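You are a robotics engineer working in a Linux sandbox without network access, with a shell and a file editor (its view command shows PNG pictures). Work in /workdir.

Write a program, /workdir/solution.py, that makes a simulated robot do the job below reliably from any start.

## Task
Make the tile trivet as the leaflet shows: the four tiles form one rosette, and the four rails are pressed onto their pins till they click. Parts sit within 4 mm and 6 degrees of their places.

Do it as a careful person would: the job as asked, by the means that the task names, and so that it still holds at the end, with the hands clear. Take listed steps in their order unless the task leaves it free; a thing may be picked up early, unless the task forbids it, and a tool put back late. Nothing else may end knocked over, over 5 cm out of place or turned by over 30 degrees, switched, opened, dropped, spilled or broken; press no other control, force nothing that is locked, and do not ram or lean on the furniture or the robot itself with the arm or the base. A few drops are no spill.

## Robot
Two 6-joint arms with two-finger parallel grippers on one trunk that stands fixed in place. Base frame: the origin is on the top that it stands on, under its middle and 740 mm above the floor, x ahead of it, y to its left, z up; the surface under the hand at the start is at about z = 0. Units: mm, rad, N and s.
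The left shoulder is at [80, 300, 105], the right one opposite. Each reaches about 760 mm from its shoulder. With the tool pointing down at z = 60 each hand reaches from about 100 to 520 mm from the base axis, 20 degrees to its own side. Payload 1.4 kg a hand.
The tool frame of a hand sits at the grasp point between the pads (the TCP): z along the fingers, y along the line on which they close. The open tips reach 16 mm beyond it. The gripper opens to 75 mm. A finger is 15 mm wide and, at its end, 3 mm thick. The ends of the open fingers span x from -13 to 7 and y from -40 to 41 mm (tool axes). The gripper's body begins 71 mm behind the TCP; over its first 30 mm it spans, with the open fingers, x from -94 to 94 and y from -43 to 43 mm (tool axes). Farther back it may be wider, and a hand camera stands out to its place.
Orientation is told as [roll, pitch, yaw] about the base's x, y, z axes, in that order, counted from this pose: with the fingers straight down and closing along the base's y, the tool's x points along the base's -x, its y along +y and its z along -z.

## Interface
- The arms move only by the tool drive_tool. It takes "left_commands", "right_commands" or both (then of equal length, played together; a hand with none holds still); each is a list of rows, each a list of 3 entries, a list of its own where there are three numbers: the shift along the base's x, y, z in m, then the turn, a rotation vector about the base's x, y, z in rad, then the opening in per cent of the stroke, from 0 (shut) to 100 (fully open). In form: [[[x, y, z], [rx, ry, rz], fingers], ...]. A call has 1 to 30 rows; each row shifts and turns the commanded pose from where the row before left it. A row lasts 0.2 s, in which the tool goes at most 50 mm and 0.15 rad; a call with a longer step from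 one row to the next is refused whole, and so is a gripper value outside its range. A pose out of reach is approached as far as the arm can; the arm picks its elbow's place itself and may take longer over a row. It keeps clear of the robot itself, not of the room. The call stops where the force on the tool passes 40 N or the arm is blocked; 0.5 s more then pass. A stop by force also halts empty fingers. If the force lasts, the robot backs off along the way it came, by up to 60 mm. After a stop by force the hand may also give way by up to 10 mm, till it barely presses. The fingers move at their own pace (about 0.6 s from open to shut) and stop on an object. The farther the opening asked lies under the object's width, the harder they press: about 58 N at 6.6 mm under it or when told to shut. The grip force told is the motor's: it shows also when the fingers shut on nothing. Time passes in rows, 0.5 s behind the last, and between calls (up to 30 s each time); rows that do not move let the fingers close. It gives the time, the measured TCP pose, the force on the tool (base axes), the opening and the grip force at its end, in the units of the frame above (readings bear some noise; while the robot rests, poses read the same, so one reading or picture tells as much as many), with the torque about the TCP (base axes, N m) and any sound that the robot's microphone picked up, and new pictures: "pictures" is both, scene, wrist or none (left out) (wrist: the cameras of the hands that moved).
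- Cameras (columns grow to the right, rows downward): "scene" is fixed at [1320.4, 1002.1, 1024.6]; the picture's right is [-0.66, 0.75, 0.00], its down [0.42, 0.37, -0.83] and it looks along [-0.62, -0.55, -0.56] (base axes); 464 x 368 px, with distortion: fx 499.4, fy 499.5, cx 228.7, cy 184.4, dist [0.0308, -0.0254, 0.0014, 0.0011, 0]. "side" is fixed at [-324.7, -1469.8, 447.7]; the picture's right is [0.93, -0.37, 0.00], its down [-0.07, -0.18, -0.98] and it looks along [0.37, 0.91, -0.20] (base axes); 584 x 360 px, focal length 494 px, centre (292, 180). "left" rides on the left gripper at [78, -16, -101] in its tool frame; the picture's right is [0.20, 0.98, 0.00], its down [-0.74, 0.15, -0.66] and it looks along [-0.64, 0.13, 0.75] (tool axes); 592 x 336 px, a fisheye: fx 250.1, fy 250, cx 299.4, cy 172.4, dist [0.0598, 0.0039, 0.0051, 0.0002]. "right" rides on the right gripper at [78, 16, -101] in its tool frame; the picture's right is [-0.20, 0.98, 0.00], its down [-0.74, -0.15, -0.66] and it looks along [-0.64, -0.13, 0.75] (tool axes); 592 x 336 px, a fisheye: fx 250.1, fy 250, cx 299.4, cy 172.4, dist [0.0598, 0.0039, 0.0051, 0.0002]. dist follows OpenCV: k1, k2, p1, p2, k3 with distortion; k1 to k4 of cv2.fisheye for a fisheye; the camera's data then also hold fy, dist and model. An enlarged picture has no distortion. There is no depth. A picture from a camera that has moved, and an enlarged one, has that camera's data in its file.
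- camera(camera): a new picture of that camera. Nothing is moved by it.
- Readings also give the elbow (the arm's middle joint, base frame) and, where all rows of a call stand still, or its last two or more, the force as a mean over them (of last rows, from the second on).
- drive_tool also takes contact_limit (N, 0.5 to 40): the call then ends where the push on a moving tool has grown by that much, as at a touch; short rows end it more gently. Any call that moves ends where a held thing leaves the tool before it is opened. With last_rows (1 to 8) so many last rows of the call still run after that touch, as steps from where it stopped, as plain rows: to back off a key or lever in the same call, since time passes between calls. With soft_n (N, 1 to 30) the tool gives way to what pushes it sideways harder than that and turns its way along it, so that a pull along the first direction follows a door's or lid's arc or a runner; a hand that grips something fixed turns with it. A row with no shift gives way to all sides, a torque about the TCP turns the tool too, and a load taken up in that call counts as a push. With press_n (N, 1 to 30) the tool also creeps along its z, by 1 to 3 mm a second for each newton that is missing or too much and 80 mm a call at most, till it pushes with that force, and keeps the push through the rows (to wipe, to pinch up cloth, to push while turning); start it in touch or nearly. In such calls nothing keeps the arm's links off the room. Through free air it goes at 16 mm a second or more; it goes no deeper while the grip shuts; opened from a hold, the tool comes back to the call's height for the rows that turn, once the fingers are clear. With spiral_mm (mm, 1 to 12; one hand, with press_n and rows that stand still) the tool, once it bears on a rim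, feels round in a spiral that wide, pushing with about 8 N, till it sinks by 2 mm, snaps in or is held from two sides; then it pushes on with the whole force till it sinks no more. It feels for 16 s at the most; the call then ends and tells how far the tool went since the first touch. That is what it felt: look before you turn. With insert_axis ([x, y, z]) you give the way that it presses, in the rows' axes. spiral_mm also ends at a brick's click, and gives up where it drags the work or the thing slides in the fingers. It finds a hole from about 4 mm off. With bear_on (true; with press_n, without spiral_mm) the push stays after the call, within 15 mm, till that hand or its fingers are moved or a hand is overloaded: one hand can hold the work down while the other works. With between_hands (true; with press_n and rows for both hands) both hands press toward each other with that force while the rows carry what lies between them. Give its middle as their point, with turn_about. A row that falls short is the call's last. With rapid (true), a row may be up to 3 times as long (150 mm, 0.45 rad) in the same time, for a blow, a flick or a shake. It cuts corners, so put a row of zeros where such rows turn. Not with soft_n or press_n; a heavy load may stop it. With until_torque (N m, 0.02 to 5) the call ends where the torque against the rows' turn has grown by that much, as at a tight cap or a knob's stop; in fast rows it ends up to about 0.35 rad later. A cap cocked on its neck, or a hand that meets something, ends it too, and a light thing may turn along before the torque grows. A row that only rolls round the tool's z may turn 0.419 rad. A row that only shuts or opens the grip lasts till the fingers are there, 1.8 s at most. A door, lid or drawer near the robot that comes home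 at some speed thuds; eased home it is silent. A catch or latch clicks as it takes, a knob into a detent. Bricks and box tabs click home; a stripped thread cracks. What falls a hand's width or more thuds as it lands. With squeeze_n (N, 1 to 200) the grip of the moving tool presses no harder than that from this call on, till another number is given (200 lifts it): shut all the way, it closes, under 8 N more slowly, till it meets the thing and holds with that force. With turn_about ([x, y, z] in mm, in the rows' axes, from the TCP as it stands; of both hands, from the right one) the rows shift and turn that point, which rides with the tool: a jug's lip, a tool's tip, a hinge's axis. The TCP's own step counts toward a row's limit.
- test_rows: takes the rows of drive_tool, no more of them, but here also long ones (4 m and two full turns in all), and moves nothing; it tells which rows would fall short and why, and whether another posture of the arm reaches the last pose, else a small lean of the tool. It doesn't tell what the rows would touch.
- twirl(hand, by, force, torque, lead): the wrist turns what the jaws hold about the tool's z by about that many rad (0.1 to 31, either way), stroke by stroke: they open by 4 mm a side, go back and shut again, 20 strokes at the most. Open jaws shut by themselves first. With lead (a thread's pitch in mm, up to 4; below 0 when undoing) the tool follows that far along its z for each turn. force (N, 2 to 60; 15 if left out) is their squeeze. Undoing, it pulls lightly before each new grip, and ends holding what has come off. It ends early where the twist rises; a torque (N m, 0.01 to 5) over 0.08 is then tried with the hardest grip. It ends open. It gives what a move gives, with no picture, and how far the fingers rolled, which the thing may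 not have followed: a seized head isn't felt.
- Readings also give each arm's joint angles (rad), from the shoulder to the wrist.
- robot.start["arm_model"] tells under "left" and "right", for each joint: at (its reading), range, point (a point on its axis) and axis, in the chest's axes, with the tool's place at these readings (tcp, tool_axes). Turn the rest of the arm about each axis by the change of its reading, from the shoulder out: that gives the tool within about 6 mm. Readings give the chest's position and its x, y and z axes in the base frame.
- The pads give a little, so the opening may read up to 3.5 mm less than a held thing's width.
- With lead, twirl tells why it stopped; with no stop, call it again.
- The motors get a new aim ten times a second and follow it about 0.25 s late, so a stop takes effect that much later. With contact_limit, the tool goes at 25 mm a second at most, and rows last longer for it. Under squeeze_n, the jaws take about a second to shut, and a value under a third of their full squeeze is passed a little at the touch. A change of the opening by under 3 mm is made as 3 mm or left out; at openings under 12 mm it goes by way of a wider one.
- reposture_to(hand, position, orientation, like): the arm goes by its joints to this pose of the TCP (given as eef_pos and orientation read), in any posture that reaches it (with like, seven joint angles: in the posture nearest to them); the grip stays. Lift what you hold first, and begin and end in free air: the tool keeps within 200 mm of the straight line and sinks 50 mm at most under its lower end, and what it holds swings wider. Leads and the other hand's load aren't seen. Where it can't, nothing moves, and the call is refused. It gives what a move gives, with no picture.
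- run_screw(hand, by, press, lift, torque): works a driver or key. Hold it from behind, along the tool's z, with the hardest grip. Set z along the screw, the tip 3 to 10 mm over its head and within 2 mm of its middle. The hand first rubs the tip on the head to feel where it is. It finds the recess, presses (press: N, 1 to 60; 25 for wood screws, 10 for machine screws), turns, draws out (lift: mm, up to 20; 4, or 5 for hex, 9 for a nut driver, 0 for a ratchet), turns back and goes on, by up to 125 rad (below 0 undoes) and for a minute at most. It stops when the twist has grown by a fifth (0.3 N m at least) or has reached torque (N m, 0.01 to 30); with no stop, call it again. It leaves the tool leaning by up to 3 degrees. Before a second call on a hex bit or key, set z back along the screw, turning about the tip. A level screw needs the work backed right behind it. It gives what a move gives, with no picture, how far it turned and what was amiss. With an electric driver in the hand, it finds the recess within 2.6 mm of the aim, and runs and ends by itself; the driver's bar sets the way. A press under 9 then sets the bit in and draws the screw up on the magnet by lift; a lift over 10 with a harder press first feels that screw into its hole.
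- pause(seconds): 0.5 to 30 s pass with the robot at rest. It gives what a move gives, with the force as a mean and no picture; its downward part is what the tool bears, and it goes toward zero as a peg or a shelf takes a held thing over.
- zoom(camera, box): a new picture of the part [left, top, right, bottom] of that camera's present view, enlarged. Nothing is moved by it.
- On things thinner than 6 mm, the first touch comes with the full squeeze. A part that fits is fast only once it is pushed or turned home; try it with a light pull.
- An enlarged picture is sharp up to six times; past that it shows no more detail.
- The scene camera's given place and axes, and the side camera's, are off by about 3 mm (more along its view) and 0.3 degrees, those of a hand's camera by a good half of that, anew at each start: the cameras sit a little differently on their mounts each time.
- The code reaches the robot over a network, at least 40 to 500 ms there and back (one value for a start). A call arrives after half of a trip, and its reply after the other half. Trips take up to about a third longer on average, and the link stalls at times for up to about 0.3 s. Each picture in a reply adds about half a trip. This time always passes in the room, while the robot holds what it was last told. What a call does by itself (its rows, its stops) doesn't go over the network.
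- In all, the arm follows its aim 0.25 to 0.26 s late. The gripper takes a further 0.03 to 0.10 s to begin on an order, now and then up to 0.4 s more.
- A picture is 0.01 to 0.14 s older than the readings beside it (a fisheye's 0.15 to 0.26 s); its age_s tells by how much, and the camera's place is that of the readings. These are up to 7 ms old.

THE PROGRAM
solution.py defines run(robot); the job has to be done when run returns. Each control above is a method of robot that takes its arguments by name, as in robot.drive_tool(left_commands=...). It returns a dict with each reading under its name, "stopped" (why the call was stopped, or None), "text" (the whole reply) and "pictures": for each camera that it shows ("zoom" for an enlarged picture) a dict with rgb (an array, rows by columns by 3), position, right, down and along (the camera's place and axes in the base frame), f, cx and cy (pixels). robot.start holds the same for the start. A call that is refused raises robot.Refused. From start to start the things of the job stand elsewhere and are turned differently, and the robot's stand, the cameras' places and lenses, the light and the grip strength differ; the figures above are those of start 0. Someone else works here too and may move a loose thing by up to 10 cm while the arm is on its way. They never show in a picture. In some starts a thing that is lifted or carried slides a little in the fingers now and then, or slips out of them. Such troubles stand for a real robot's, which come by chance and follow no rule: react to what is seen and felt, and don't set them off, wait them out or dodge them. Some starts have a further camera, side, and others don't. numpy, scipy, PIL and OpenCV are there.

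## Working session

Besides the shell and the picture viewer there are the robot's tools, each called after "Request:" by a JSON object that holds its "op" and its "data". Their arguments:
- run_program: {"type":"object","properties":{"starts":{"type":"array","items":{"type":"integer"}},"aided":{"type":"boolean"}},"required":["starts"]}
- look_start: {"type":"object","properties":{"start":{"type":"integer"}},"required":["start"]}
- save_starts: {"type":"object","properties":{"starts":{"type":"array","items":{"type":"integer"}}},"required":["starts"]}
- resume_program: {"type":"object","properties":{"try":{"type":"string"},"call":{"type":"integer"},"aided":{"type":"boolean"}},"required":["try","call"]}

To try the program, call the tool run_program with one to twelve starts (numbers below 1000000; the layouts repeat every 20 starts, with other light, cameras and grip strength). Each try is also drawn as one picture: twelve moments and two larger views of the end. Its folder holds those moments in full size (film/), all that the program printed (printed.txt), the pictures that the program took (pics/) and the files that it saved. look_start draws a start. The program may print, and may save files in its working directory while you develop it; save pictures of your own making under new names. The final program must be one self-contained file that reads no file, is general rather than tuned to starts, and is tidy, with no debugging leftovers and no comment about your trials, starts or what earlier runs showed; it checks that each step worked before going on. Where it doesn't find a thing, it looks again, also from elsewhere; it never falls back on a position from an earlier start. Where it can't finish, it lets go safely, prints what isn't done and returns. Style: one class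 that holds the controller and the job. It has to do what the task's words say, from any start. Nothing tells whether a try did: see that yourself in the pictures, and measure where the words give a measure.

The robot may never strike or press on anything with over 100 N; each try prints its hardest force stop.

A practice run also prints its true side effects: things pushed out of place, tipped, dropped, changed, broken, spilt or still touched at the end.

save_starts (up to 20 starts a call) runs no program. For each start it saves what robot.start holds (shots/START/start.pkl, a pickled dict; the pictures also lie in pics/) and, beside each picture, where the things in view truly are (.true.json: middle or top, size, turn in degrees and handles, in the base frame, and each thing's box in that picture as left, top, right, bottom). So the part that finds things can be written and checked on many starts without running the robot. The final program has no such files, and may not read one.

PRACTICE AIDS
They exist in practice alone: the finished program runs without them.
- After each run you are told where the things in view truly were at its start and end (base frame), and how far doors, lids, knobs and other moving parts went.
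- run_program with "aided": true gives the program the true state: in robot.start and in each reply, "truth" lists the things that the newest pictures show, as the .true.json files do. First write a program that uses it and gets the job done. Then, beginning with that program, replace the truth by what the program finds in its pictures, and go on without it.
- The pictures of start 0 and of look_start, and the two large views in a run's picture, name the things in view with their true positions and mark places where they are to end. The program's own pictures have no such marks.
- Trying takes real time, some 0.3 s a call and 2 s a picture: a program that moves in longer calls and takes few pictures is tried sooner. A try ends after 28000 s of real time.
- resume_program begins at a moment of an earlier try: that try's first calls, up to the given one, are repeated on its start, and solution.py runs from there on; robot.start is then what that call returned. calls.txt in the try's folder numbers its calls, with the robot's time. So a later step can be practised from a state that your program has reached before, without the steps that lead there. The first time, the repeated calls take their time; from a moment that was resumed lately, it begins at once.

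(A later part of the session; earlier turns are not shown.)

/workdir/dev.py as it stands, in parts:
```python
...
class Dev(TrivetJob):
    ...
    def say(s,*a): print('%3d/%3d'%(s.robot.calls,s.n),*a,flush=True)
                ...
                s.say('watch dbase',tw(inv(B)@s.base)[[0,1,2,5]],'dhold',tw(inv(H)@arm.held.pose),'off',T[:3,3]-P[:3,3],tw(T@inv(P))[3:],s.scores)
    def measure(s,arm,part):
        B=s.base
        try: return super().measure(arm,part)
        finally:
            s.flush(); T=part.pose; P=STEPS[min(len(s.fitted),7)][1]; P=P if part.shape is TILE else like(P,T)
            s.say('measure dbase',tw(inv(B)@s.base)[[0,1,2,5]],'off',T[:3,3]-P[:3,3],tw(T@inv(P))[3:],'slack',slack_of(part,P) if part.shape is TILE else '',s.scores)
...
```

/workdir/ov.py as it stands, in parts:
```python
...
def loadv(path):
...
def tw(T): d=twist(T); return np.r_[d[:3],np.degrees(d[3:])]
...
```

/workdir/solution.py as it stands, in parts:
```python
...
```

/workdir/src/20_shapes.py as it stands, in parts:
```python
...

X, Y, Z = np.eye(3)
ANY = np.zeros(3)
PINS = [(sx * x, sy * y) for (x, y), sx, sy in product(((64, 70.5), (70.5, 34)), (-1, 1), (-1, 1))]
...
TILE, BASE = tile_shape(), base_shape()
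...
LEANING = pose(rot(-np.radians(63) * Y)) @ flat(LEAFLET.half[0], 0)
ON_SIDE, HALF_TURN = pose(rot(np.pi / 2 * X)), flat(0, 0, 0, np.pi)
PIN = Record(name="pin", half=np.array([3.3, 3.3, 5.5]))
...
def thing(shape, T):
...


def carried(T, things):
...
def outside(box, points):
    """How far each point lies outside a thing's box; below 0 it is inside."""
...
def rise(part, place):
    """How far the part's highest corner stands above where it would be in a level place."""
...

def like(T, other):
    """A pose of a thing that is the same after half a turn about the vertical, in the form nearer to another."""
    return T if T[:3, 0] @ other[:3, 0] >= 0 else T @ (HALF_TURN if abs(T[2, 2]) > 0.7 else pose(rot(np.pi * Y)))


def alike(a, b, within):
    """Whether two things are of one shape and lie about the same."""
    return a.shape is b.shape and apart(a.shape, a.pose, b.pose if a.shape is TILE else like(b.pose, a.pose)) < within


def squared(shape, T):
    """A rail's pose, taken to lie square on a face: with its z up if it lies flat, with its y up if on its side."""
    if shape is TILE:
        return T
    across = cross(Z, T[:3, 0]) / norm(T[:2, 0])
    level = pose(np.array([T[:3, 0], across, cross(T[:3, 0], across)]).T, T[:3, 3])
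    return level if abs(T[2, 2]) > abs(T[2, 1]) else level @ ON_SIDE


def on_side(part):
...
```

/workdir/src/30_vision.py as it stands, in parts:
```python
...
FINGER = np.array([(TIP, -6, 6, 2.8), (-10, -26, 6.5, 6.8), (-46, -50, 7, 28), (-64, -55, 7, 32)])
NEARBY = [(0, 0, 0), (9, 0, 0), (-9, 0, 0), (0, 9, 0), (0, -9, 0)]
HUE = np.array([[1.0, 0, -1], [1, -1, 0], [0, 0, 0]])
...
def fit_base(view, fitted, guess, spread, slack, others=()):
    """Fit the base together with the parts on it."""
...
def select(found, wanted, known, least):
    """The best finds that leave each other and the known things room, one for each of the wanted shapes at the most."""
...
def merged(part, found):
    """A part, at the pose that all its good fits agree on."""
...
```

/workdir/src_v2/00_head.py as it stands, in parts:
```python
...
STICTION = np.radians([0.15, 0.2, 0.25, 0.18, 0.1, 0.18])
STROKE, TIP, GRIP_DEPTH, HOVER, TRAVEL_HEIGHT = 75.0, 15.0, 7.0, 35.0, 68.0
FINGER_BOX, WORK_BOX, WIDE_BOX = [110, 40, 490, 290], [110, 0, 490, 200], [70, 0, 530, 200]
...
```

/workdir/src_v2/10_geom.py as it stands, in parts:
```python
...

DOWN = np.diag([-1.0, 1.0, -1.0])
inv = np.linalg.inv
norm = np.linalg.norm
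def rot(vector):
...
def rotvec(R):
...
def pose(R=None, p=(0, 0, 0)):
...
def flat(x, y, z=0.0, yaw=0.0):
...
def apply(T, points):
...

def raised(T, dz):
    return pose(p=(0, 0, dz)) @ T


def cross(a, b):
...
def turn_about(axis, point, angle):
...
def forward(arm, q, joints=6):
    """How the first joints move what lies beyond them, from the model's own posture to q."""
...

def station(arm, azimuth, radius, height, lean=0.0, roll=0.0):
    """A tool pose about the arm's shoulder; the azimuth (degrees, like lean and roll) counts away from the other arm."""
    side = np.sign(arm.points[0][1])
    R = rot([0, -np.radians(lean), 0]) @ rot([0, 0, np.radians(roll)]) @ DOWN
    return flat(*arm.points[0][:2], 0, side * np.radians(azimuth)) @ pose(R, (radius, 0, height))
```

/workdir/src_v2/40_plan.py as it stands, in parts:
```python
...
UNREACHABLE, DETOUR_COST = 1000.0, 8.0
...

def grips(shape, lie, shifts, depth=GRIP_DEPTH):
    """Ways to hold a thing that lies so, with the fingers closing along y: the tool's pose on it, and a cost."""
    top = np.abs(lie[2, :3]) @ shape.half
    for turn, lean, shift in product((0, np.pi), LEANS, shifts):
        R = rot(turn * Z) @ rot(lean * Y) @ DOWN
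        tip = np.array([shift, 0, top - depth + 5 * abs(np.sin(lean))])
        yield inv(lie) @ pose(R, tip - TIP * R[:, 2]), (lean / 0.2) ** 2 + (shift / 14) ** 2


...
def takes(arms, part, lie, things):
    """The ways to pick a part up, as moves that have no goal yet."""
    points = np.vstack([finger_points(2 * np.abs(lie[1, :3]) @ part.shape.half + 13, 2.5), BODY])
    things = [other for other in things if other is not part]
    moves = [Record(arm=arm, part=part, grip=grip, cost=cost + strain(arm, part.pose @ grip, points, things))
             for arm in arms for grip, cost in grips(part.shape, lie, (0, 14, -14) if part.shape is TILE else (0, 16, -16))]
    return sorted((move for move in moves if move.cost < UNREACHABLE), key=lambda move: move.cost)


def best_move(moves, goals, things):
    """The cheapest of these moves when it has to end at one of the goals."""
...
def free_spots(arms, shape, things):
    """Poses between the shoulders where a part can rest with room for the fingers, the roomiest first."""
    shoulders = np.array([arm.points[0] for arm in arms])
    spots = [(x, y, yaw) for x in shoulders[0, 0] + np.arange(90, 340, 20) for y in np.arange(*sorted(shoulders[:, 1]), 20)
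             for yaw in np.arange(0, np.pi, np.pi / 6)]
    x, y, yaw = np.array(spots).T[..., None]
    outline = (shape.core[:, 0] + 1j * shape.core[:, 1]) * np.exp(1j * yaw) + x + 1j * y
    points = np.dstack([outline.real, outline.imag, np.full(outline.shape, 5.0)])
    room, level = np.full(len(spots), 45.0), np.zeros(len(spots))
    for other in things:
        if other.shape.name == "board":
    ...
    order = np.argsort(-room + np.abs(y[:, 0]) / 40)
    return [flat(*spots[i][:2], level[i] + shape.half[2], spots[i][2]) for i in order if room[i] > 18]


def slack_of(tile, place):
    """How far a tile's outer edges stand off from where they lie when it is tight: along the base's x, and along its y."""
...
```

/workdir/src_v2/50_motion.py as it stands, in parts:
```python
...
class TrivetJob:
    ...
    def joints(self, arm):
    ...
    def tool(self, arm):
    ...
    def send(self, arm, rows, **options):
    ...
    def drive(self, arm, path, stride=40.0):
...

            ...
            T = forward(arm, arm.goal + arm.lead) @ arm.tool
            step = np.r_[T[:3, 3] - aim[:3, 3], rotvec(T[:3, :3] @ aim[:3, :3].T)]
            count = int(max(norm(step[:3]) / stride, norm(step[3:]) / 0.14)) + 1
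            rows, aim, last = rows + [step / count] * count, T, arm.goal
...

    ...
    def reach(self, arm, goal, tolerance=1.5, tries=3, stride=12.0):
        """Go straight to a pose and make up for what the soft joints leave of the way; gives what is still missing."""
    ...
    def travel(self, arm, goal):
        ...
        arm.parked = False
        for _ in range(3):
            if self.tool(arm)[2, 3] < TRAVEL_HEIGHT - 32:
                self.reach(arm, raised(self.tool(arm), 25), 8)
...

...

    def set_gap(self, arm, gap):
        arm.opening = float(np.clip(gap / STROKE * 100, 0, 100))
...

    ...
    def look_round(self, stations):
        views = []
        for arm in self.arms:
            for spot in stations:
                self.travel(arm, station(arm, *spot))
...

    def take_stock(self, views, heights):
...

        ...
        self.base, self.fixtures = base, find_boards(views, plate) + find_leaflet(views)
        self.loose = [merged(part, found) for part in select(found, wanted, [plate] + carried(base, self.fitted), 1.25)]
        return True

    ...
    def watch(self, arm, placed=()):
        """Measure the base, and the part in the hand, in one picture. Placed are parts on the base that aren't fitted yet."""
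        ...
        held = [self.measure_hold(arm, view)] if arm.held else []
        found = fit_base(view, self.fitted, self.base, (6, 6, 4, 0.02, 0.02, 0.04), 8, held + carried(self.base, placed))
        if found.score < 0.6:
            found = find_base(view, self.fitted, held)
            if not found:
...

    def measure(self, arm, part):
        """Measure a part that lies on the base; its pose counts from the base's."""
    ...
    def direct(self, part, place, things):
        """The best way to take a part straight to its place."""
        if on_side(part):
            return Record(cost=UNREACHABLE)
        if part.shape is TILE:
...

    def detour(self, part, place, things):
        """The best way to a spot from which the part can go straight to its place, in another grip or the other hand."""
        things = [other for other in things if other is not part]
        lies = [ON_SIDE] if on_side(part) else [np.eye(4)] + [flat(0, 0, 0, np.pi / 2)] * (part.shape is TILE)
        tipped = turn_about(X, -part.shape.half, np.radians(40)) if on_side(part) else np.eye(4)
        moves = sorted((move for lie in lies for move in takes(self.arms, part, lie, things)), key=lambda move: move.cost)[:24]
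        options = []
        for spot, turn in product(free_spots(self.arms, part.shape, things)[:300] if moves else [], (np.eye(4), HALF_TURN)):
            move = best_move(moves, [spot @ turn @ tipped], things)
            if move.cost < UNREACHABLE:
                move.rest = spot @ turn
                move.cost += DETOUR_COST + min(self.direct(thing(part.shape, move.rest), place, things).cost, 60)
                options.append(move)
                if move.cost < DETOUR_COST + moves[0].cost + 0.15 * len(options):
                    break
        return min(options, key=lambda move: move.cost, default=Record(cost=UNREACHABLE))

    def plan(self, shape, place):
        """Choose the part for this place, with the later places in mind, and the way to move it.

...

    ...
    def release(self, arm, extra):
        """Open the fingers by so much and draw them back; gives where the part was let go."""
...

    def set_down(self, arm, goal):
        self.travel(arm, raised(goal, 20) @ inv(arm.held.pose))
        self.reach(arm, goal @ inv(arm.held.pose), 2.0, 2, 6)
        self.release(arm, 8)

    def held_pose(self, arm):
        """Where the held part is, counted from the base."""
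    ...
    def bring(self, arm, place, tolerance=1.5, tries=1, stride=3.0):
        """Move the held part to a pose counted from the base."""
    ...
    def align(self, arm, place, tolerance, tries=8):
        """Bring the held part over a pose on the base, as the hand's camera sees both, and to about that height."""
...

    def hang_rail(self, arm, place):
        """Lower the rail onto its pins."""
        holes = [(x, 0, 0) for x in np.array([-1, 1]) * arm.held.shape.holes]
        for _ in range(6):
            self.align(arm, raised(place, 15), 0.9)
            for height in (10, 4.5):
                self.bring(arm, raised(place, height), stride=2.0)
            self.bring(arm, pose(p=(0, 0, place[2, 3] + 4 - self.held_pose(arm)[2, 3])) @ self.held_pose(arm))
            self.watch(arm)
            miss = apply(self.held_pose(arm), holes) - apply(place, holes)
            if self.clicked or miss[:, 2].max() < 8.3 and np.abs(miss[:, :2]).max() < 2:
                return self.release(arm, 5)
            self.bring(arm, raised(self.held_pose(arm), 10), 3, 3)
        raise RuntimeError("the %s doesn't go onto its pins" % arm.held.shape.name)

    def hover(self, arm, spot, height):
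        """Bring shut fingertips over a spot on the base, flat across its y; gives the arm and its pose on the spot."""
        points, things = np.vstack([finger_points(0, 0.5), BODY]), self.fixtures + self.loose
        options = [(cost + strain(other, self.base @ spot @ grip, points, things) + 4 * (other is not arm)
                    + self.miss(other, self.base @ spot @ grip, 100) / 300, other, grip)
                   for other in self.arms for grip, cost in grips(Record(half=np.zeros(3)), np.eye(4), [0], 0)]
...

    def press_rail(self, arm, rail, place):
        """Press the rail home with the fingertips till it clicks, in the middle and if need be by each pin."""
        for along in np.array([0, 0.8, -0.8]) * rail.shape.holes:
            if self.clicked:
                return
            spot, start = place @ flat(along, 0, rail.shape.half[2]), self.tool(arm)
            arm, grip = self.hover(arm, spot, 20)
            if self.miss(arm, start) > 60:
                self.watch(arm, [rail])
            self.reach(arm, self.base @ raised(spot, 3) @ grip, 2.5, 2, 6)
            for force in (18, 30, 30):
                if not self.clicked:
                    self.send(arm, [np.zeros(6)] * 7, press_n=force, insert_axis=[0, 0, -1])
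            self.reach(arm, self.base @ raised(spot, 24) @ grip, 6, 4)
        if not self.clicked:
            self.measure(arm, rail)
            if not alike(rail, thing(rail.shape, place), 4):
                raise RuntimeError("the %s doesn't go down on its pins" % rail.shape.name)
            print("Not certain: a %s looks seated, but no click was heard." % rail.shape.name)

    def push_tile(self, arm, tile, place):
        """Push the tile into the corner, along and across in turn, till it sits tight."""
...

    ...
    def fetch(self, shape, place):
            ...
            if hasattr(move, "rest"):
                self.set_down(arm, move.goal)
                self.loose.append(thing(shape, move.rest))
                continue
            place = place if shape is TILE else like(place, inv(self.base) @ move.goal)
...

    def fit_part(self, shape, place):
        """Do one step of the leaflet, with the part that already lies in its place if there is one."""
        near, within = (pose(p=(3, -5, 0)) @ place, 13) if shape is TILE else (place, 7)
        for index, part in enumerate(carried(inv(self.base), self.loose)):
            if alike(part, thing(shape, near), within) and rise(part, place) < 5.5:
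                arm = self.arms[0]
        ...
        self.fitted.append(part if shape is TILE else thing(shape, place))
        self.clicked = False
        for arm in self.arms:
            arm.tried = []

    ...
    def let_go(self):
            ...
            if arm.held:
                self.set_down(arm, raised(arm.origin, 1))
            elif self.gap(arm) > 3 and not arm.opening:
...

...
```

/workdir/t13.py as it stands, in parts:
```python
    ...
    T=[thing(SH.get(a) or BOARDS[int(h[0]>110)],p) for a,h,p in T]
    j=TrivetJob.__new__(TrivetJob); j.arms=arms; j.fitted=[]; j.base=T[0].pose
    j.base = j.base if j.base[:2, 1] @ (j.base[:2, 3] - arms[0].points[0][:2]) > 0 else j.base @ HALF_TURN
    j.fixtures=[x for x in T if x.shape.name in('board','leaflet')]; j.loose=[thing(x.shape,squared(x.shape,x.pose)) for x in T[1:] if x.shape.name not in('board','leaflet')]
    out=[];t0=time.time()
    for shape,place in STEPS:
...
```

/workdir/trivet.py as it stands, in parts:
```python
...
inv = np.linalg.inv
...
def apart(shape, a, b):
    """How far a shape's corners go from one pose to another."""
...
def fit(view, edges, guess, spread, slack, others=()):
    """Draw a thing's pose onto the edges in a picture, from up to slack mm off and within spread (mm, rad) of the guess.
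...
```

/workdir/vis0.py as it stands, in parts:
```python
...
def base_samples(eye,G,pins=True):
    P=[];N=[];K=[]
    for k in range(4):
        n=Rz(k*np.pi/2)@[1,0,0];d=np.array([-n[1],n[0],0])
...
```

```bash
cd /workdir && python3 - <<'E'
def sub(path,*pairs):
    s=open(path).read()
    for a,b in pairs:
        assert s.count(a)==1,(path,s.count(a),a)
        s=s.replace(a,b)
    open(path,'w').write(s)
def between(path,a,b):
    s=open(path).read(); i=s.index(a); return s[i:s.index(b,i)] if b else s[i:]

sub('src/00_head.py',("STROKE, TIP,","STIFFNESS = np.array([80e3, 80e3, 80e3, 10e3, 10e3, 10e3])  # N mm per rad\nSTROKE, TIP,"))
sub('src/10_geom.py',
("def raised(T, dz):","""def rolled(angle):
    return pose(rot([angle, 0, 0]))


def row_between(a, b):
    \"\"\"The shift and turn, along and about the robot's axes, from one pose to another.\"\"\"
    return np.r_[b[:3, 3] - a[:3, 3], rotvec(b[:3, :3] @ a[:3, :3].T)]


def raised(T, dz):"""),
("def station(","""def pressing(arm, q, force):
    \"\"\"The pose to command so that the fingertips, held up at the posture q, press straight down with a force.\"\"\"
    tip = apply(forward(arm, q) @ arm.tool, TIP * Z)
    links = [forward(arm, q, joint) for joint in range(6)]
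    levers = [cross(T[:3, :3] @ axis, tip - apply(T, point))[2] for T, axis, point in zip(links, arm.axes, arm.points)]
    return forward(arm, np.clip(q - force * np.array(levers) / STIFFNESS, *(arm.limits + [0.02, -0.02]).T)) @ arm.tool


def station("""),
("DOWN = np.diag([-1.0, 1.0, -1.0])","X, Y, Z = np.eye(3)\nDOWN = np.diag([-1.0, 1.0, -1.0])"))
p='src/20_shapes.py'
sub(p,("X, Y, Z = np.eye(3)\n",""),
("ON_SIDE, HALF_TURN = pose(rot(np.pi / 2 * X)), flat(0, 0, 0, np.pi)","ON_SIDE, HALF_TURN = rolled(np.pi / 2), flat(0, 0, 0, np.pi)\nLOOKALIKES = [np.eye(4), HALF_TURN, rolled(np.pi), rolled(np.pi) @ HALF_TURN]"),
(between(p,"def like(","def alike("),'''def like(T, other):
    """The pose of a thing that looks the same after half a turn, in the form nearest to another."""
    return max((T @ turn for turn in LOOKALIKES), key=lambda option: (option[:3, :3] * other[:3, :3]).sum())


'''),
(between(p,"def squared(",None),'''def quarters(T):
    """By how many quarter turns a rail is rolled: 0 with its top up, 1 on its side, 2 upside down."""
    return round(np.arctan2(T[2, 1], T[2, 2]) / (np.pi / 2)) % 4


def squared(shape, T):
    """A rail's pose, taken to lie square on one of its faces."""
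    return T if shape is TILE else T @ rolled(quarters(T) * np.pi / 2 - np.arctan2(T[2, 1], T[2, 2]))


def with_top(part, known, fixtures):
    """Which face of a rail is its top doesn't show. It is the one that it was before; else a rail that lies flat has its
    top up, and one on its side has rolled off whatever is next to it, top first."""
    before = [other for other in known if alike(part, other, 130) and quarters(other.pose) % 2 == quarters(part.pose)]
    if before and part.shape is not TILE:
        return thing(part.shape, like(part.pose, min(before, key=lambda other: norm(other.pose[:3, 3] - part.pose[:3, 3])).pose))
    options = [part.pose, part.pose @ LOOKALIKES[3]][:1 + quarters(part.pose)]
    return thing(part.shape, max(options, key=lambda T: min(outside(other, apply(T, 15 * Z)) for other in fixtures)))
'''))
sub('src/40_plan.py',
("for x in shoulders[0, 0] + np.arange(90, 340, 20)","for x in shoulders[0, 0] + np.arange(120, 350, 20)"),
('"""Poses between the shoulders where','"""Poses on the table or a board between the shoulders where'),
("level[i] + shape.half[2], spots[i][2])","level[i], spots[i][2])"),
("""             for arm in arms for grip, cost in grips(part.shape, lie, (0, 14, -14) if part.shape is TILE else (0, 16, -16))]""",
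 """             for arm in arms for grip, cost in grips(part.shape, lie, (0, 15, -15), depth)]"""),
("    things = [other for other in things if other is not part]\n    moves","    things = [other for other in things if other is not part]\n    hemmed = sum(other.shape is TILE and outside(part, apply(other.pose, TILE.corners)).min() < 5 for other in things) > 1\n    depth = GRIP_DEPTH / 2 if hemmed and part.shape is not TILE else GRIP_DEPTH\n    moves"),
("def grips(shape, lie, shifts, depth=GRIP_DEPTH):","def grips(shape, lie, shifts, depth):"),
("def slack_of(",'''def rolled_on(part):
    """How a part is to rest next, a quarter turn nearer to top up, and how it is tipped on an edge to fall that way."""
    turns, half = quarters(part.pose), part.shape.half
    rest = raised(ON_SIDE, half[1]) if turns == 2 else flat(0, 0, half[2])
    return rest, turn_about(X, half * [0, -1, 1 if turns == 2 else -1], np.radians([0, 40, 23][turns]))


def slack_of('''))
p='src/50_motion.py'
sub(p,
("            step = np.r_[T[:3, 3] - aim[:3, 3], rotvec(T[:3, :3] @ aim[:3, :3].T)]\n","            step = row_between(aim, T)\n"),
("    def set_gap(",'''    def press(self, arm):
        """Press straight down with the fingertips, harder and harder till something clicks, and ease off the same way."""
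        poses = [pressing(arm, self.joints(arm), force) for force in range(0, 37, 3)]
        rows, sent = [row_between(a, b) for a, b in zip(poses, poses[1:])], 0
        for count in (5, 7, 9, 11, 12):
            if not self.send(arm, rows[sent:count] + [np.zeros(6)]):
                return
            sent = count
            if self.clicked:
                break
        self.send(arm, [-row for row in reversed(rows[:sent])])

    def set_gap('''),
("        self.loose = [merged(part, found) for part in select(found, wanted, [plate] + carried(base, self.fitted), 1.25)]\n",
 "        self.loose = [with_top(merged(part, found), self.loose, self.fixtures + [plate])\n                      for part in select(found, wanted, [plate] + carried(base, self.fitted), 1.33)]\n"),
("""        found = fit_base(view, self.fitted, self.base, (6, 6, 4, 0.02, 0.02, 0.04), 8, held + carried(self.base, placed))
        if found.score < 0.6:
""","""        others, fits = held + carried(self.base, placed), []
        for shift in NEARBY:
            fits.append(fit_base(view, self.fitted, self.base @ pose(p=shift / 2), (6, 6, 4, 0.02, 0.02, 0.04), 8, others))
            if fits[-1].score > 0.86:
                break
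        found = max(fits, key=lambda f: f.score)
        if found.score < 0.6:
"""),
("        if on_side(part):\n            return","        if quarters(part.pose):\n            return"),
(between(p,"    def detour(","    def plan("),'''    def detour(self, part, place, things):
        """The best way to a spot from which the part can go on: in another grip, in the other hand, or rolled over."""
        things = [other for other in things if other is not part]
        lies = [rolled(quarters(part.pose) * np.pi / 2)] + [flat(0, 0, 0, np.pi / 2)] * (part.shape is TILE)
        moves = sorted((move for lie in lies for move in takes(self.arms, part, lie, things)), key=lambda move: move.cost)[:24]
        (rest, tipped), options = rolled_on(part), []
        for spot, turn in product(free_spots(self.arms, part.shape, things)[:300] if moves else [], (np.eye(4), HALF_TURN)):
            move = best_move(moves, [spot @ turn @ rest @ tipped], things)
            if move.cost < UNREACHABLE:
                move.rest = spot @ turn @ rest
                move.cost += DETOUR_COST
                if not quarters(rest):
                    move.cost += min(self.direct(thing(part.shape, move.rest), place, things).cost, 60)
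                options.append(move)
                if move.cost < DETOUR_COST + moves[0].cost + 0.15 * len(options):
                    break
        return min(options, key=lambda move: move.cost, default=Record(cost=UNREACHABLE))

'''),
("""    def set_down(self, arm, goal):
""","""    def set_down(self, arm, goal, rest):
        \"\"\"Let the held part go at the goal, from where it settles to its rest.\"\"\"
"""),
("        self.release(arm, 8)\n","        self.loose.append(thing(self.release(arm, 8).shape, rest))\n"),
(between(p,"    def hang_rail(","    def hover("),'''    def hang_rail(self, arm, place):
        """Lower the rail onto its pins, a little away from its neighbours; after a miss, aim against the drift."""
        holes = [(x, 0, 0) for x in np.array([-1, 1]) * arm.held.shape.holes]
        aside = -0.5 * Y * bool(self.fitted)
        drift = np.zeros(3)
        for _ in range(9):
            aim = pose(p=aside - drift) @ place
            self.align(arm, raised(aim, 15.5), 0.9)
            for height in (10, 4.5):
                self.bring(arm, raised(aim, height), stride=2.0)
            self.bring(arm, raised(self.held_pose(arm), place[2, 3] + 4 - self.held_pose(arm)[2, 3]))
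            self.watch(arm)
            miss = apply(self.held_pose(arm), holes) - apply(place, holes)
            if miss[:, 2].max() < 8.3 and np.abs(miss[:, :2]).max() < 2:
                return self.release(arm, 5)
            drift = np.clip(0.7 * drift + 0.4 * (miss.mean(axis=0) - aside), -1, 1) * [1, 1, 0]
            self.bring(arm, raised(self.held_pose(arm), 10), 3, 3)
        raise RuntimeError("the %s doesn't go onto its pins" % arm.held.shape.name)

'''),
(between(p,"    def press_rail(","    def push_tile("),'''    def press_rail(self, arm, rail, place):
        """Press the rail home with the fingertips till it clicks, in the middle and if need be by each pin."""
        for along in np.array([0, 0.8, -0.8]) * rail.shape.holes:
            spot, start = place @ flat(along, 0, rail.shape.half[2]), self.tool(arm)
            arm, grip = self.hover(arm, spot, 20)
            if self.miss(arm, start) > 60:
                self.watch(arm, [rail])
            self.reach(arm, self.base @ raised(spot, 7) @ grip, 2.0, 2, 6)
            self.reach(arm, self.base @ spot @ grip, 2.5, 1, 3)
            self.press(arm)
            self.reach(arm, self.base @ raised(spot, 24) @ grip, 6, 3)
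            if self.clicked:
                return
        self.measure(arm, rail)
        if alike(rail, thing(rail.shape, place), 4):  # down on its pins without a click: it lies upside down
            self.loose.append(thing(rail.shape, self.base @ place @ rolled(np.pi)))
        raise RuntimeError("the %s doesn't click" % rail.shape.name)

'''),
("        for _ in range(3):\n            move = self.plan","        for _ in range(4):\n            move = self.plan"),
("""                self.set_down(arm, move.goal)
                self.loose.append(thing(shape, move.rest))
""","""                self.set_down(arm, move.goal, move.rest)
"""),
("and rise(part, place) < 5.5:","and rise(part, place) < 5.5 and not quarters(part.pose):"),
("        near, within = ","        self.clicked = False\n        near, within = "),
("        self.clicked = False\n        for arm in self.arms:\n            arm.tried = []","        for arm in self.arms:\n            arm.tried = []"),
("self.set_down(arm, raised(arm.origin, 1))","self.set_down(arm, raised(arm.origin, 1), arm.origin)"),
)
sub('src/30_vision.py',("NEARBY = [(0, 0, 0), (9, 0, 0), (-9, 0, 0), (0, 9, 0), (0, -9, 0)]","NEARBY = np.array([(0, 0, 0), (9, 0, 0), (-9, 0, 0), (0, 9, 0), (0, -9, 0)])"))
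s=open('t13.py').read()
s=s.replace("    out=[];t0","    j.loose=[with_top(x,[],j.fixtures+[thing(BASE,j.base)]) for x in j.loose]\n    for x in j.loose:\n        if quarters(x.pose): print('  on side',x.pose[:3,3],'top',x.pose[:3,2])\n    out=[];t0").replace("range(3):","range(4):")
open('t13.py','w').write(s)
E
./build.sh; (python3 t13.py 20 21 22 23 24 25 26 27 28 29 > v/s1.txt 2>&1 &  python3 t13.py 30 31 32 33 34 35 36 37 38 39 > v/s2.txt 2>&1; wait); cat v/s1.txt v/s2.txt | cut -c1-200
```

```text
Traceback (most recent call last):
  File "/workdir/t13.py", line 16, in <module>
    try: m=j.plan(shape,place)
           ~~~~~~^^^^^^^^^^^^^
  File "/workdir/trivet.py", line 1064, in plan
    moves = [[self.direct(part, goal, things) for goal in places] for part in parts]
              ~~~~~~~~~~~^^^^^^^^^^^^^^^^^^^^
  File "/workdir/trivet.py", line 1034, in direct
    return best_move(takes(self.arms, part, np.eye(4), things), goals, things)
                     ~~~~~^^^^^^^^^^^^^^^^^^^^^^^^^^^^^^^^^^^^
  File "/workdir/trivet.py", line 759, in takes
    moves = [Record(arm=arm, part=part, grip=grip, cost=cost + strain(arm, part.pose @ grip, points, things))
                                                               ~~~~~~^^^^^^^^^^^^^^^^^^^^^^^^^^^^^^^^^^^^^^^
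  File "/workdir/trivet.py", line 724, in strain
    failures = sum(np.abs((T - tool)[:3] * [50, 50, 50, 1]).max() < 5 for T in arm.tried)
                                                                               ^^^^^^^^^
AttributeError: 'types.SimpleNamespace' object has no attribute 'tried'
Traceback (most recent call last):
  File "/workdir/t13.py", line 16, in <module>
    try: m=j.plan(shape,place)
           ~~~~~~^^^^^^^^^^^^^
  File "/workdir/trivet.py", line 1064, in plan
    moves = [[self.direct(part, goal, things) for goal in places] for part in parts]
              ~~~~~~~~~~~^^^^^^^^^^^^^^^^^^^^
  File "/workdir/trivet.py", line 1034, in direct
    return best_move(takes(self.arms, part, np.eye(4), things), goals, things)
                     ~~~~~^^^^^^^^^^^^^^^^^^^^^^^^^^^^^^^^^^^^
  File "/workdir/trivet.py", line 759, in takes
    moves = [Record(arm=arm, part=part, grip=grip, cost=cost + strain(arm, part.pose @ grip, points, things))
                                                               ~~~~~~^^^^^^^^^^^^^^^^^^^^^^^^^^^^^^^^^^^^^^^
  File "/workdir/trivet.py", line 724, in strain
    failures = sum(np.abs((T - tool)[:3] * [50, 50, 50, 1]).max() < 5 for T in arm.tried)
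                                                                               ^^^^^^^^^
AttributeError: 'types.SimpleNamespace' object has no attribute 'tried'
```

```bash
cd /workdir && sed -i 's/j.arms=arms; j.fitted=\[\];/j.arms=arms; [setattr(a,"tried",[]) for a in arms]; j.fitted=[];/' t13.py; (python3 t13.py 20 21 22 23 24 25 26 27 28 29 > v/s1.txt 2>&1 &  python3 t13.py 30 31 32 33 34 35 36 37 38 39 > v/s2.txt 2>&1; wait); cat v/s1.txt v/s2.txt | cut -c1-200; wc -l trivet.py
```

```text
20 4s [r8/0@179,0,6] L0/0 L0/0 L0/0 L0/0 L0/0 L0/0 R1/8 R2/16
21 3s R0/0 R3/8 L0/0 L0/0 L0/0 L0/0 R0/0 R2/16
22 3s L3/16 L0/0 L0/0 L0/0 L0/0 L0/0 L0/8 R0/0
23 3s R0/8 R0/0 L0/8 L1/8 L2/16 L0/0 R0/0 R0/0
24 3s R0/0 L0/0 L0/0 L0/0 L0/0 L0/0 R1/8 L4/16
25 3s R1/8 L0/8 L0/0 L0/0 L0/0 L1/8 L0/0 R6/24
26 3s R0/0 R0/0 L0/0 L0/0 L0/0 L0/0 R0/0 R0/0
27 3s L2/8 L0/0 L0/0 L0/0 L1/8 L0/0 L0/0 R1/8
28 3s L3/16 L0/0 L1/8 L0/0 L2/8 L0/0 L2/8 R1/8
  on side [ 190.76 -253.6    11.53] top [-1.   -0.02 -0.  ]
29 3s R0/0 R0/0 L0/0 L0/0 L0/0 L0/0 [r8/0@399,0,6] R0/0 R0/0
30 3s R2/8 L2/8 L2/16 L0/0 L0/0 L0/0 R3/16 L2/16
  on side [ 482.74 -145.47    9.35] top [1.   0.08 0.  ]
31 4s R1/8 [r9/8@199,-20,6] L0/0 L0/0 L1/8 L0/0 L0/0 R0/0 R0/0
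32 3s R1/8 L0/0 L1/8 L0/0 L0/0 L0/0 R1/0 R0/8
33 3s R0/0 R1/8 L1/0 L1/0 R1/8 L0/0 R0/0 R1/8
34 3s R2/8 L0/0 L0/0 L2/8 L0/0 L0/0 R2/16 L6/24
35 3s R1/8 L0/0 L0/0 L0/0 L0/0 L0/0 R1/8 L0/0
36 3s R0/0 R0/0 R0/0 L3/8 L0/0 L0/0 R0/0 R0/0
37 3s R2/8 R2/16 L0/8 L0/0 L1/0 L0/0 R0/0 R0/0
38 3s R1/8 R1/8 L0/0 L1/8 L0/0 L3/16 R1/0 R0/0
39 3s R5/24 R7/24 L0/8 L0/0 L0/0 L0/0 R0/0 R0/0
1301 trivet.py
```

```bash
cd /workdir
printf "import sys; sys.path.insert(0,'/workdir')\nfrom dev import *\ndef run(robot): go(Dev(robot))\n" > stub.py; cp stub.py solution.py
python3 - <<'E'
s=open('dev.py').read()
s=s.replace("    def measure(s,arm,part):","""    def press(s,arm):
        T=s.tool(arm); c=s.robot.calls; super().press(arm); s.say('press stages',s.robot.calls-c-1,'clicked',s.clicked,'moved',tw(inv(T)@s.tool(arm)))
    def measure(s,arm,part):""")
open('dev.py','w').write(s)
E
cat > t31.py <<'E'
from ov import *
for r in sorted(glob.glob('runs/01[79]_start*')):
    p=sorted(glob.glob(r+'/o/*.pkl'))[-1]; d=loadv(p); v=d.view
    if 'review' not in d.tag: continue
    f=max((fit_base(v,d.fitted,d.base@pose(p=s/2),(6,6,4,.02,.02,.04),8) for s in NEARBY),key=lambda f:f.score)
    parts=carried(f.pose,d.fitted); s=''
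    for part in parts:
        g=fit(v,part.shape.edges,part.pose,(3,3,1,.01,.01,.05),5,[o for o in parts if o is not part])
        s+=' %s %.2f/%.2f %.1f'%(part.shape.name[0],g.score,g.seen,apart(part.shape,g.pose,part.pose))
    print(r[-2:],'%.2f'%f.score,s)
E
python3 t31.py
```

```text
40 0.76  l 0.80/0.79 0.8 s 0.95/1.00 0.5 t 0.98/1.00 0.1 t 0.98/0.84 0.2 t 0.98/1.00 3.0 t 0.98/1.00 2.8 s 0.66/0.50 4.7 l 0.88/0.93 0.2
42 0.82  l 0.74/0.79 0.5 s 0.87/1.00 0.8 t 0.99/1.00 0.3 t 0.99/0.87 0.9 t 0.99/1.00 1.0 t 0.99/0.99 0.4 s 0.87/0.51 1.4 l 0.92/0.96 0.5
49 0.87  l 0.79/0.79 0.5 s 0.95/1.00 0.7 t 0.99/1.00 0.2 t 0.99/0.85 0.2 t 0.99/1.00 0.5 t 0.99/0.99 0.3 s 0.83/0.49 1.5 l 0.91/0.96 0.4
51 0.85  l 0.79/0.78 0.7 s 0.91/1.00 0.8 t 0.99/1.00 0.4 t 0.99/0.87 0.9 t 0.99/1.00 0.4 t 0.99/0.99 0.4 s 0.88/0.51 1.1 l 0.85/0.96 0.2
```

Request:
{"op": "run_program", "data": {"starts": [69,71,43,44], "aided": true}}

```text
start 69: the program ran to its end; ended at 644 s after 438 calls; force stops 0; side effects: none; picture: runs/022_start69/film.png
truly, at the start (base frame, mm): trivet base middle [245.0, -8.0, 11.0], turned -90.0 degrees; patterned tile middle [213.0, 363.0, 12.0], turned -172.0 degrees; patterned tile middle [243.0, 235.0, 15.0], turned -61.0 degrees; patterned tile middle [330.0, 314.0, 15.0], turned -93.0 degrees; patterned tile middle [474.0, 313.0, 5.0], turned 88.0 degrees; long rail middle [420.0, -223.0, 17.0], turned -90.0 degrees; short rail middle [317.0, -170.0, 17.0], turned 168.0 degrees; long rail middle [375.0, -191.0, 17.0], turned -85.0 degrees; short rail middle [189.0, -252.0, 11.0], turned 115.0 degrees; tile board middle [331.0, 264.0, 5.0], turned -88.0 degrees; rail board middle [335.0, -223.0, 5.0], turned -90.0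 degrees; jar carrier middle [575.0, -313.0, 16.0], turned -90.0 degrees; trivet leaflet middle [594.0, 35.0, 133.0], turned -88.0 degrees
truly, at the end (base frame, mm): trivet base middle [245.0, -8.0, 11.0], turned -90.0 degrees; patterned tile middle [276.0, 22.0, 16.0], turned 0.0 degrees; patterned tile middle [276.0, -36.0, 16.0], turned -90.0 degrees; patterned tile middle [218.0, -37.0, 16.0], turned -180.0 degrees; patterned tile middle [218.0, 22.0, 16.0], turned 90.0 degrees; long rail middle [316.0, -8.0, 18.0], turned -90.0 degrees; short rail middle [245.0, 63.0, 18.0], turned 90.0 degrees; long rail middle [175.0, -8.0, 18.0], turned -90.0 degrees; short rail middle [245.0, -78.0, 18.0], turned -90.0 degrees; tile board middle [331.0, 264.0, 5.0], turned -88.0 degrees; rail board middle [335.0, -223.0, 5.0], turned -90.0 degrees; jar carrier middle [575.0, -313.0, 16.0], turned -90.0 degrees
Setback: the tile doesn't get down to the plate
Setback: the short rail isn't where it was
The trivet is assembled.
 real time 805 s, 103 pictures, fitted 8

start 71: the program ran to its end; ended at 1792 s after 787 calls; force stops 0; side effects: bm rack was pushed out of place; picture: runs/022_start71/film.png
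truly, at the start (base frame, mm): trivet base middle [336.0, 33.0, 11.0], turned -72.0 degrees; patterned tile middle [461.0, 304.0, 11.0], turned 1.0 degrees; patterned tile middle [238.0, 260.0, 15.0], turned 0.0 degrees; patterned tile middle [233.0, 346.0, 14.0], turned -38.0 degrees; patterned tile middle [422.0, 213.0, 15.0], turned -90.0 degrees; long rail middle [374.0, -280.0, 17.0], turned -71.0 degrees; short rail middle [482.0, -144.0, 11.0], turned 4.0 degrees; long rail middle [252.0, -126.0, 17.0], turned 176.0 degrees; short rail middle [249.0, -223.0, 17.0], turned 0.0 degrees; tile board middle [334.0, 259.0, 5.0], turned -92.0 degrees; rail board middle [335.0, -223.0, 5.0], turned -90.0 degrees; jar carrier middle [575.0, -313.0, 16.0], turned -90.0 degrees; trivet leaflet middle [595.0, 27.0, 133.0], turned -90.0 degrees
truly, at the end (base frame, mm): trivet base middle [280.0, 7.0, 11.0], turned -92.0 degrees; patterned tile middle [250.0, -20.0, 16.0], turned 178.0 degrees; patterned tile middle [311.0, 36.0, 16.0], turned -2.0 degrees; patterned tile middle [309.0, -22.0, 16.0], turned -92.0 degrees; patterned tile middle [253.0, 38.0, 16.0], turned 88.0 degrees; long rail middle [295.0, -398.0, 12.0], turned -105.0 degrees; short rail middle [282.0, 77.0, 18.0], turned 88.0 degrees; long rail middle [350.0, 4.0, 18.0], turned 88.0 degrees; short rail middle [278.0, -64.0, 18.0], turned -92.0 degrees; trivet leaflet middle [373.0, -388.0, 36.0], turned -120.0 degrees; tile board middle [327.0, 256.0, 5.0], turned -95.0 degrees; rail board middle [318.0, -239.0, 5.0], turned -84.0 degrees; jar carrier middle [617.0, -464.0, 16.0], turned -77.0 degrees
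Setback: the tile isn't where it was
Setback: the base isn't where it was
Setback: no long rail is in sight
Setback: no long rail is in sight
Setback: no long rail is in sight
Setback: no long rail is in sight
Setback: no long rail is in sight
Setback: no long rail is in sight
Setback: no long rail is in sight
Setback: no long rail is in sight
Not done, not in place: long rail
 real time 2355 s, 266 pictures, fitted 7

start 43: the program ran to its end; ended at 481 s after 344 calls; force stops 0; side effects: none; picture: runs/022_start43/film.png
truly, at the start (base frame, mm): trivet base middle [333.0, -14.0, 11.0], turned 70.0 degrees; patterned tile middle [468.0, 265.0, 5.0], turned 78.0 degrees; patterned tile middle [206.0, 213.0, 10.0], turned 178.0 degrees; patterned tile middle [342.0, 328.0, 15.0], turned 56.0 degrees; patterned tile middle [444.0, 179.0, 12.0], turned 170.0 degrees; long rail middle [417.0, -278.0, 17.0], turned -93.0 degrees; short rail middle [303.0, -271.0, 17.0], turned -3.0 degrees; long rail middle [360.0, -274.0, 17.0], turned -93.0 degrees; short rail middle [208.0, -351.0, 17.0], turned 128.0 degrees; rail board middle [332.0, -273.0, 5.0], turned -93.0 degrees; tile board middle [332.0, 239.0, 5.0], turned -91.0 degrees; jar carrier middle [575.0, -363.0, 16.0], turned -90.0 degrees; trivet leaflet middle [595.0, -23.0, 133.0], turned -90.0 degrees; hoop board middle [215.0, -313.0, -260.0], turned -90.0 degrees
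truly, at the end (base frame, mm): trivet base middle [333.0, -14.0, 11.0], turned 70.0 degrees; patterned tile middle [372.0, 3.0, 16.0], turned -20.0 degrees; patterned tile middle [297.0, -32.0, 16.0], turned 160.0 degrees; patterned tile middle [351.0, -51.0, 16.0], turned -110.0 degrees; patterned tile middle [317.0, 24.0, 16.0], turned 70.0 degrees; long rail middle [267.0, 10.0, 18.0], turned -110.0 degrees; short rail middle [357.0, 52.0, 18.0], turned 70.0 degrees; long rail middle [399.0, -39.0, 18.0], turned -110.0 degrees; short rail middle [308.0, -81.0, 18.0], turned 70.0 degrees; rail board middle [332.0, -273.0, 5.0], turned -93.0 degrees; tile board middle [332.0, 239.0, 5.0], turned -91.0 degrees; jar carrier middle [575.0, -363.0, 16.0], turned -90.0 degrees; half-moon board middle [102.0, -378.0, -239.0], turned -90.0 degrees; hoop board middle [215.0, -313.0, -260.0], turned -90.0 degrees
Setback: the long rail isn't between the fingers as it should be
The trivet is assembled.
 real time 622 s, 80 pictures, fitted 8

start 44: the program ran to its end; ended at 353 s after 281 calls; force stops 0; side effects: none; picture: runs/022_start44/film.png
truly, at the start (base frame, mm): trivet base middle [303.0, 123.0, 11.0], turned 170.0 degrees; patterned tile middle [319.0, 404.0, 15.0], turned -167.0 degrees; patterned tile middle [197.0, 394.0, 5.0], turned -35.0 degrees; patterned tile middle [400.0, 478.0, 15.0], turned -153.0 degrees; patterned tile middle [293.0, 291.0, 15.0], turned -140.0 degrees; long rail middle [420.0, -123.0, 17.0], turned -90.0 degrees; short rail middle [306.0, -123.0, 17.0], turned 0.0 degrees; long rail middle [363.0, -123.0, 17.0], turned -90.0 degrees; short rail middle [195.0, -137.0, 15.0], turned -80.0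 degrees; tile board middle [358.0, 378.0, 5.0], turned -85.0 degrees; rail board middle [335.0, -123.0, 5.0], turned -90.0 degrees; jar carrier middle [575.0, -213.0, 16.0], turned -90.0 degrees; trivet leaflet middle [598.0, 144.0, 133.0], turned -91.0 degrees
truly, at the end (base frame, mm): trivet base middle [303.0, 123.0, 11.0], turned 170.0 degrees; patterned tile middle [270.0, 98.0, 16.0], turned 170.0 degrees; patterned tile middle [337.0, 145.0, 16.0], turned -9.0 degrees; patterned tile middle [280.0, 155.0, 16.0], turned 80.0 degrees; patterned tile middle [328.0, 88.0, 16.0], turned -99.0 degrees; long rail middle [291.0, 54.0, 18.0], turned 171.0 degrees; short rail middle [233.0, 135.0, 18.0], turned -10.0 degrees; long rail middle [315.0, 193.0, 18.0], turned -10.0 degrees; short rail middle [372.0, 111.0, 18.0], turned -9.0 degrees; tile board middle [358.0, 378.0, 5.0], turned -85.0 degrees; rail board middle [335.0, -123.0, 5.0], turned -90.0 degrees; jar carrier middle [575.0, -213.0, 16.0], turned -90.0 degrees
The trivet is assembled.
 real time 467 s, 60 pictures, fitted 8
```

```bash
cd /workdir && grep -v "watch dbase\|measure dbase" runs/022_start71/log.txt | sed 's/  */ /g' | cut -c1-170 | head -60
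```

```text
 34/ 14 survey base [336.56 32.38] -72.3 loose t233,346,14 t422,213,14 t461,304,9 t238,260,16 s248,-225,19 l252,-128,18 l374,-282,16 s482,-146,10 fix 3
 34/ 14 PLAN step 0 long rail [ 252. -127.83 18.22] right cost 0.7 lean 8 
 37/ 15 inspect [-0.23 -0.37 0.36 0. -0.04 0.19] 0.86/1.00
 41/ 15 picked gap 20.8 hold [ 0.01 -0. -0.2 -0. 0.19 0. ]
 !! call 58 drive_tool stopped: None | sound: snap | 
 59/ 18 press stages 1 clicked True moved [-0.11 -0.69 0.82 0.16 0.1 -0.11]
 60/ 18 PLAN step 1 short rail [ 482.29 -146.09 9.87] right cost 8.8 lean 0 via [179.9 -40.1 6.5]
 63/ 19 inspect [ 0.16 1.44 -0.39 -0.02 -0.95 0. ] 0.87/1.00
 70/ 19 picked gap 12.0 hold [ 0.07 -0.32 -0. 0. 0. -0.08]
 76/ 19 PLAN step 1 short rail [179.9 -40.1 6.5] left cost 0.0 lean 0 
 80/ 20 inspect [ 3.36 -1.45 2.77 0. 0.38 -0.15] 0.89/1.00
 85/ 20 picked gap 20.8 hold [-0.77 0. -0.47 -0. -0.24 -0. ]
 !! call 102 drive_tool stopped: None | sound: snap | 
103/ 23 press stages 1 clicked True moved [-0.37 0.26 1.05 -0.17 0.01 0. ]
104/ 23 PLAN step 2 tile [238.2 260.07 15.81] left cost 0.0 lean 0 
107/ 24 inspect [-0.18 -0.3 0.48 -0.3 0.01 -0.28] 0.99/1.00
111/ 24 picked gap 57.2 hold [-0. 0.14 0.42 0. 0. 0. ]
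142/ 31 PLAN step 3 tile [460.85 303.56 9.14] left cost 0.7 lean 8 
145/ 32 inspect [ 0. 0. 0. -0. -0. 0.] 0.23/0.99
Setback: the tile isn't where it was
174/ 44 survey base [336.32 32.65] -72.2 loose t421,212,15 t522,285,4 t233,346,14 s249,-225,18 l374,-282,16 fix 3
174/ 44 PLAN step 3 tile [232.91 346.02 14.06] left cost 0.2 lean 0 
177/ 45 inspect [ 0.47 0.69 1.27 0.57 -0.92 -0.13] 0.98/1.00
181/ 45 picked gap 56.9 hold [-0.48 0. -0.46 -0. 0.11 0. ]
200/ 50 PLAN step 4 tile [421.5 212.36 14.54] left cost 0.0 lean 0 
204/ 51 inspect [-0.41 -0.37 0.63 -0.07 0.24 -0.03] 0.98/1.00
210/ 51 picked gap 57.2 hold [-0.43 -0. -0.16 -0. 0.14 0. ]
235/ 57 PLAN step 5 tile [521.7 284.66 4.25] left cost 0.1 lean 0 
239/ 58 inspect [-0.59 1.99 -1.38 -0.03 0.53 0.1 ] 0.96/1.00
246/ 58 picked gap 56.9 hold [-0. -0.84 0.48 -0.05 -0. 0. ]
Setback: the base isn't where it was
315/ 83 survey base [279.38 5.9 ] -91.7 loose t522,287,4 s231,-249,18 fix 2
315/ 83 PLAN step 5 tile [521.84 287. 4.47] left cost 0.7 lean 8 
318/ 84 inspect [ 0.1 1.38 -1.18 0. 0.28 0.05] 0.98/1.00
324/ 84 picked gap 57.2 hold [ 0. 0.42 0.1 0. -0. 0. ]
352/ 91 PLAN step 6 short rail [ 231.49 -249.36 17.83] right cost 0.0 lean 0 
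356/ 92 inspect [ 2.37 -2.85 0.55 -0. 0.08 -0.18] 0.81/1.00
360/ 92 picked gap 20.8 hold [-0.34 0. -0.46 0. -0.05 -0. ]
 !! call 384 drive_tool stopped: None | sound: snap | 
385/ 98 press stages 1 clicked True moved [-0.17 -0.4 1.16 0.01 0.52 -0. ]
Setback: no long rail is in sight
444/122 survey base [279.29 5.86] -91.8 loose fix 3
Setback: no long rail is in sight
502/146 survey base [279.33 5.87] -91.8 loose fix 3
Setback: no long rail is in sight
559/170 survey base [279.28 5.64] -91.8 loose fix 3
Setback: no long rail is in sight
616/194 survey base [279.35 5.78] -91.8 loose fix 2
Setback: no long rail is in sight
673/218 survey base [279.28 5.72] -91.8 loose fix 2
Setback: no long rail is in sight
730/242 survey base [279.35 5.68] -91.8 loose fix 3
Setback: no long rail is in sight
787/266 survey base [279.48 5.95] -91.8 loose fix 2
Setback: no long rail is in sight
Not done, not in place: long rail
```

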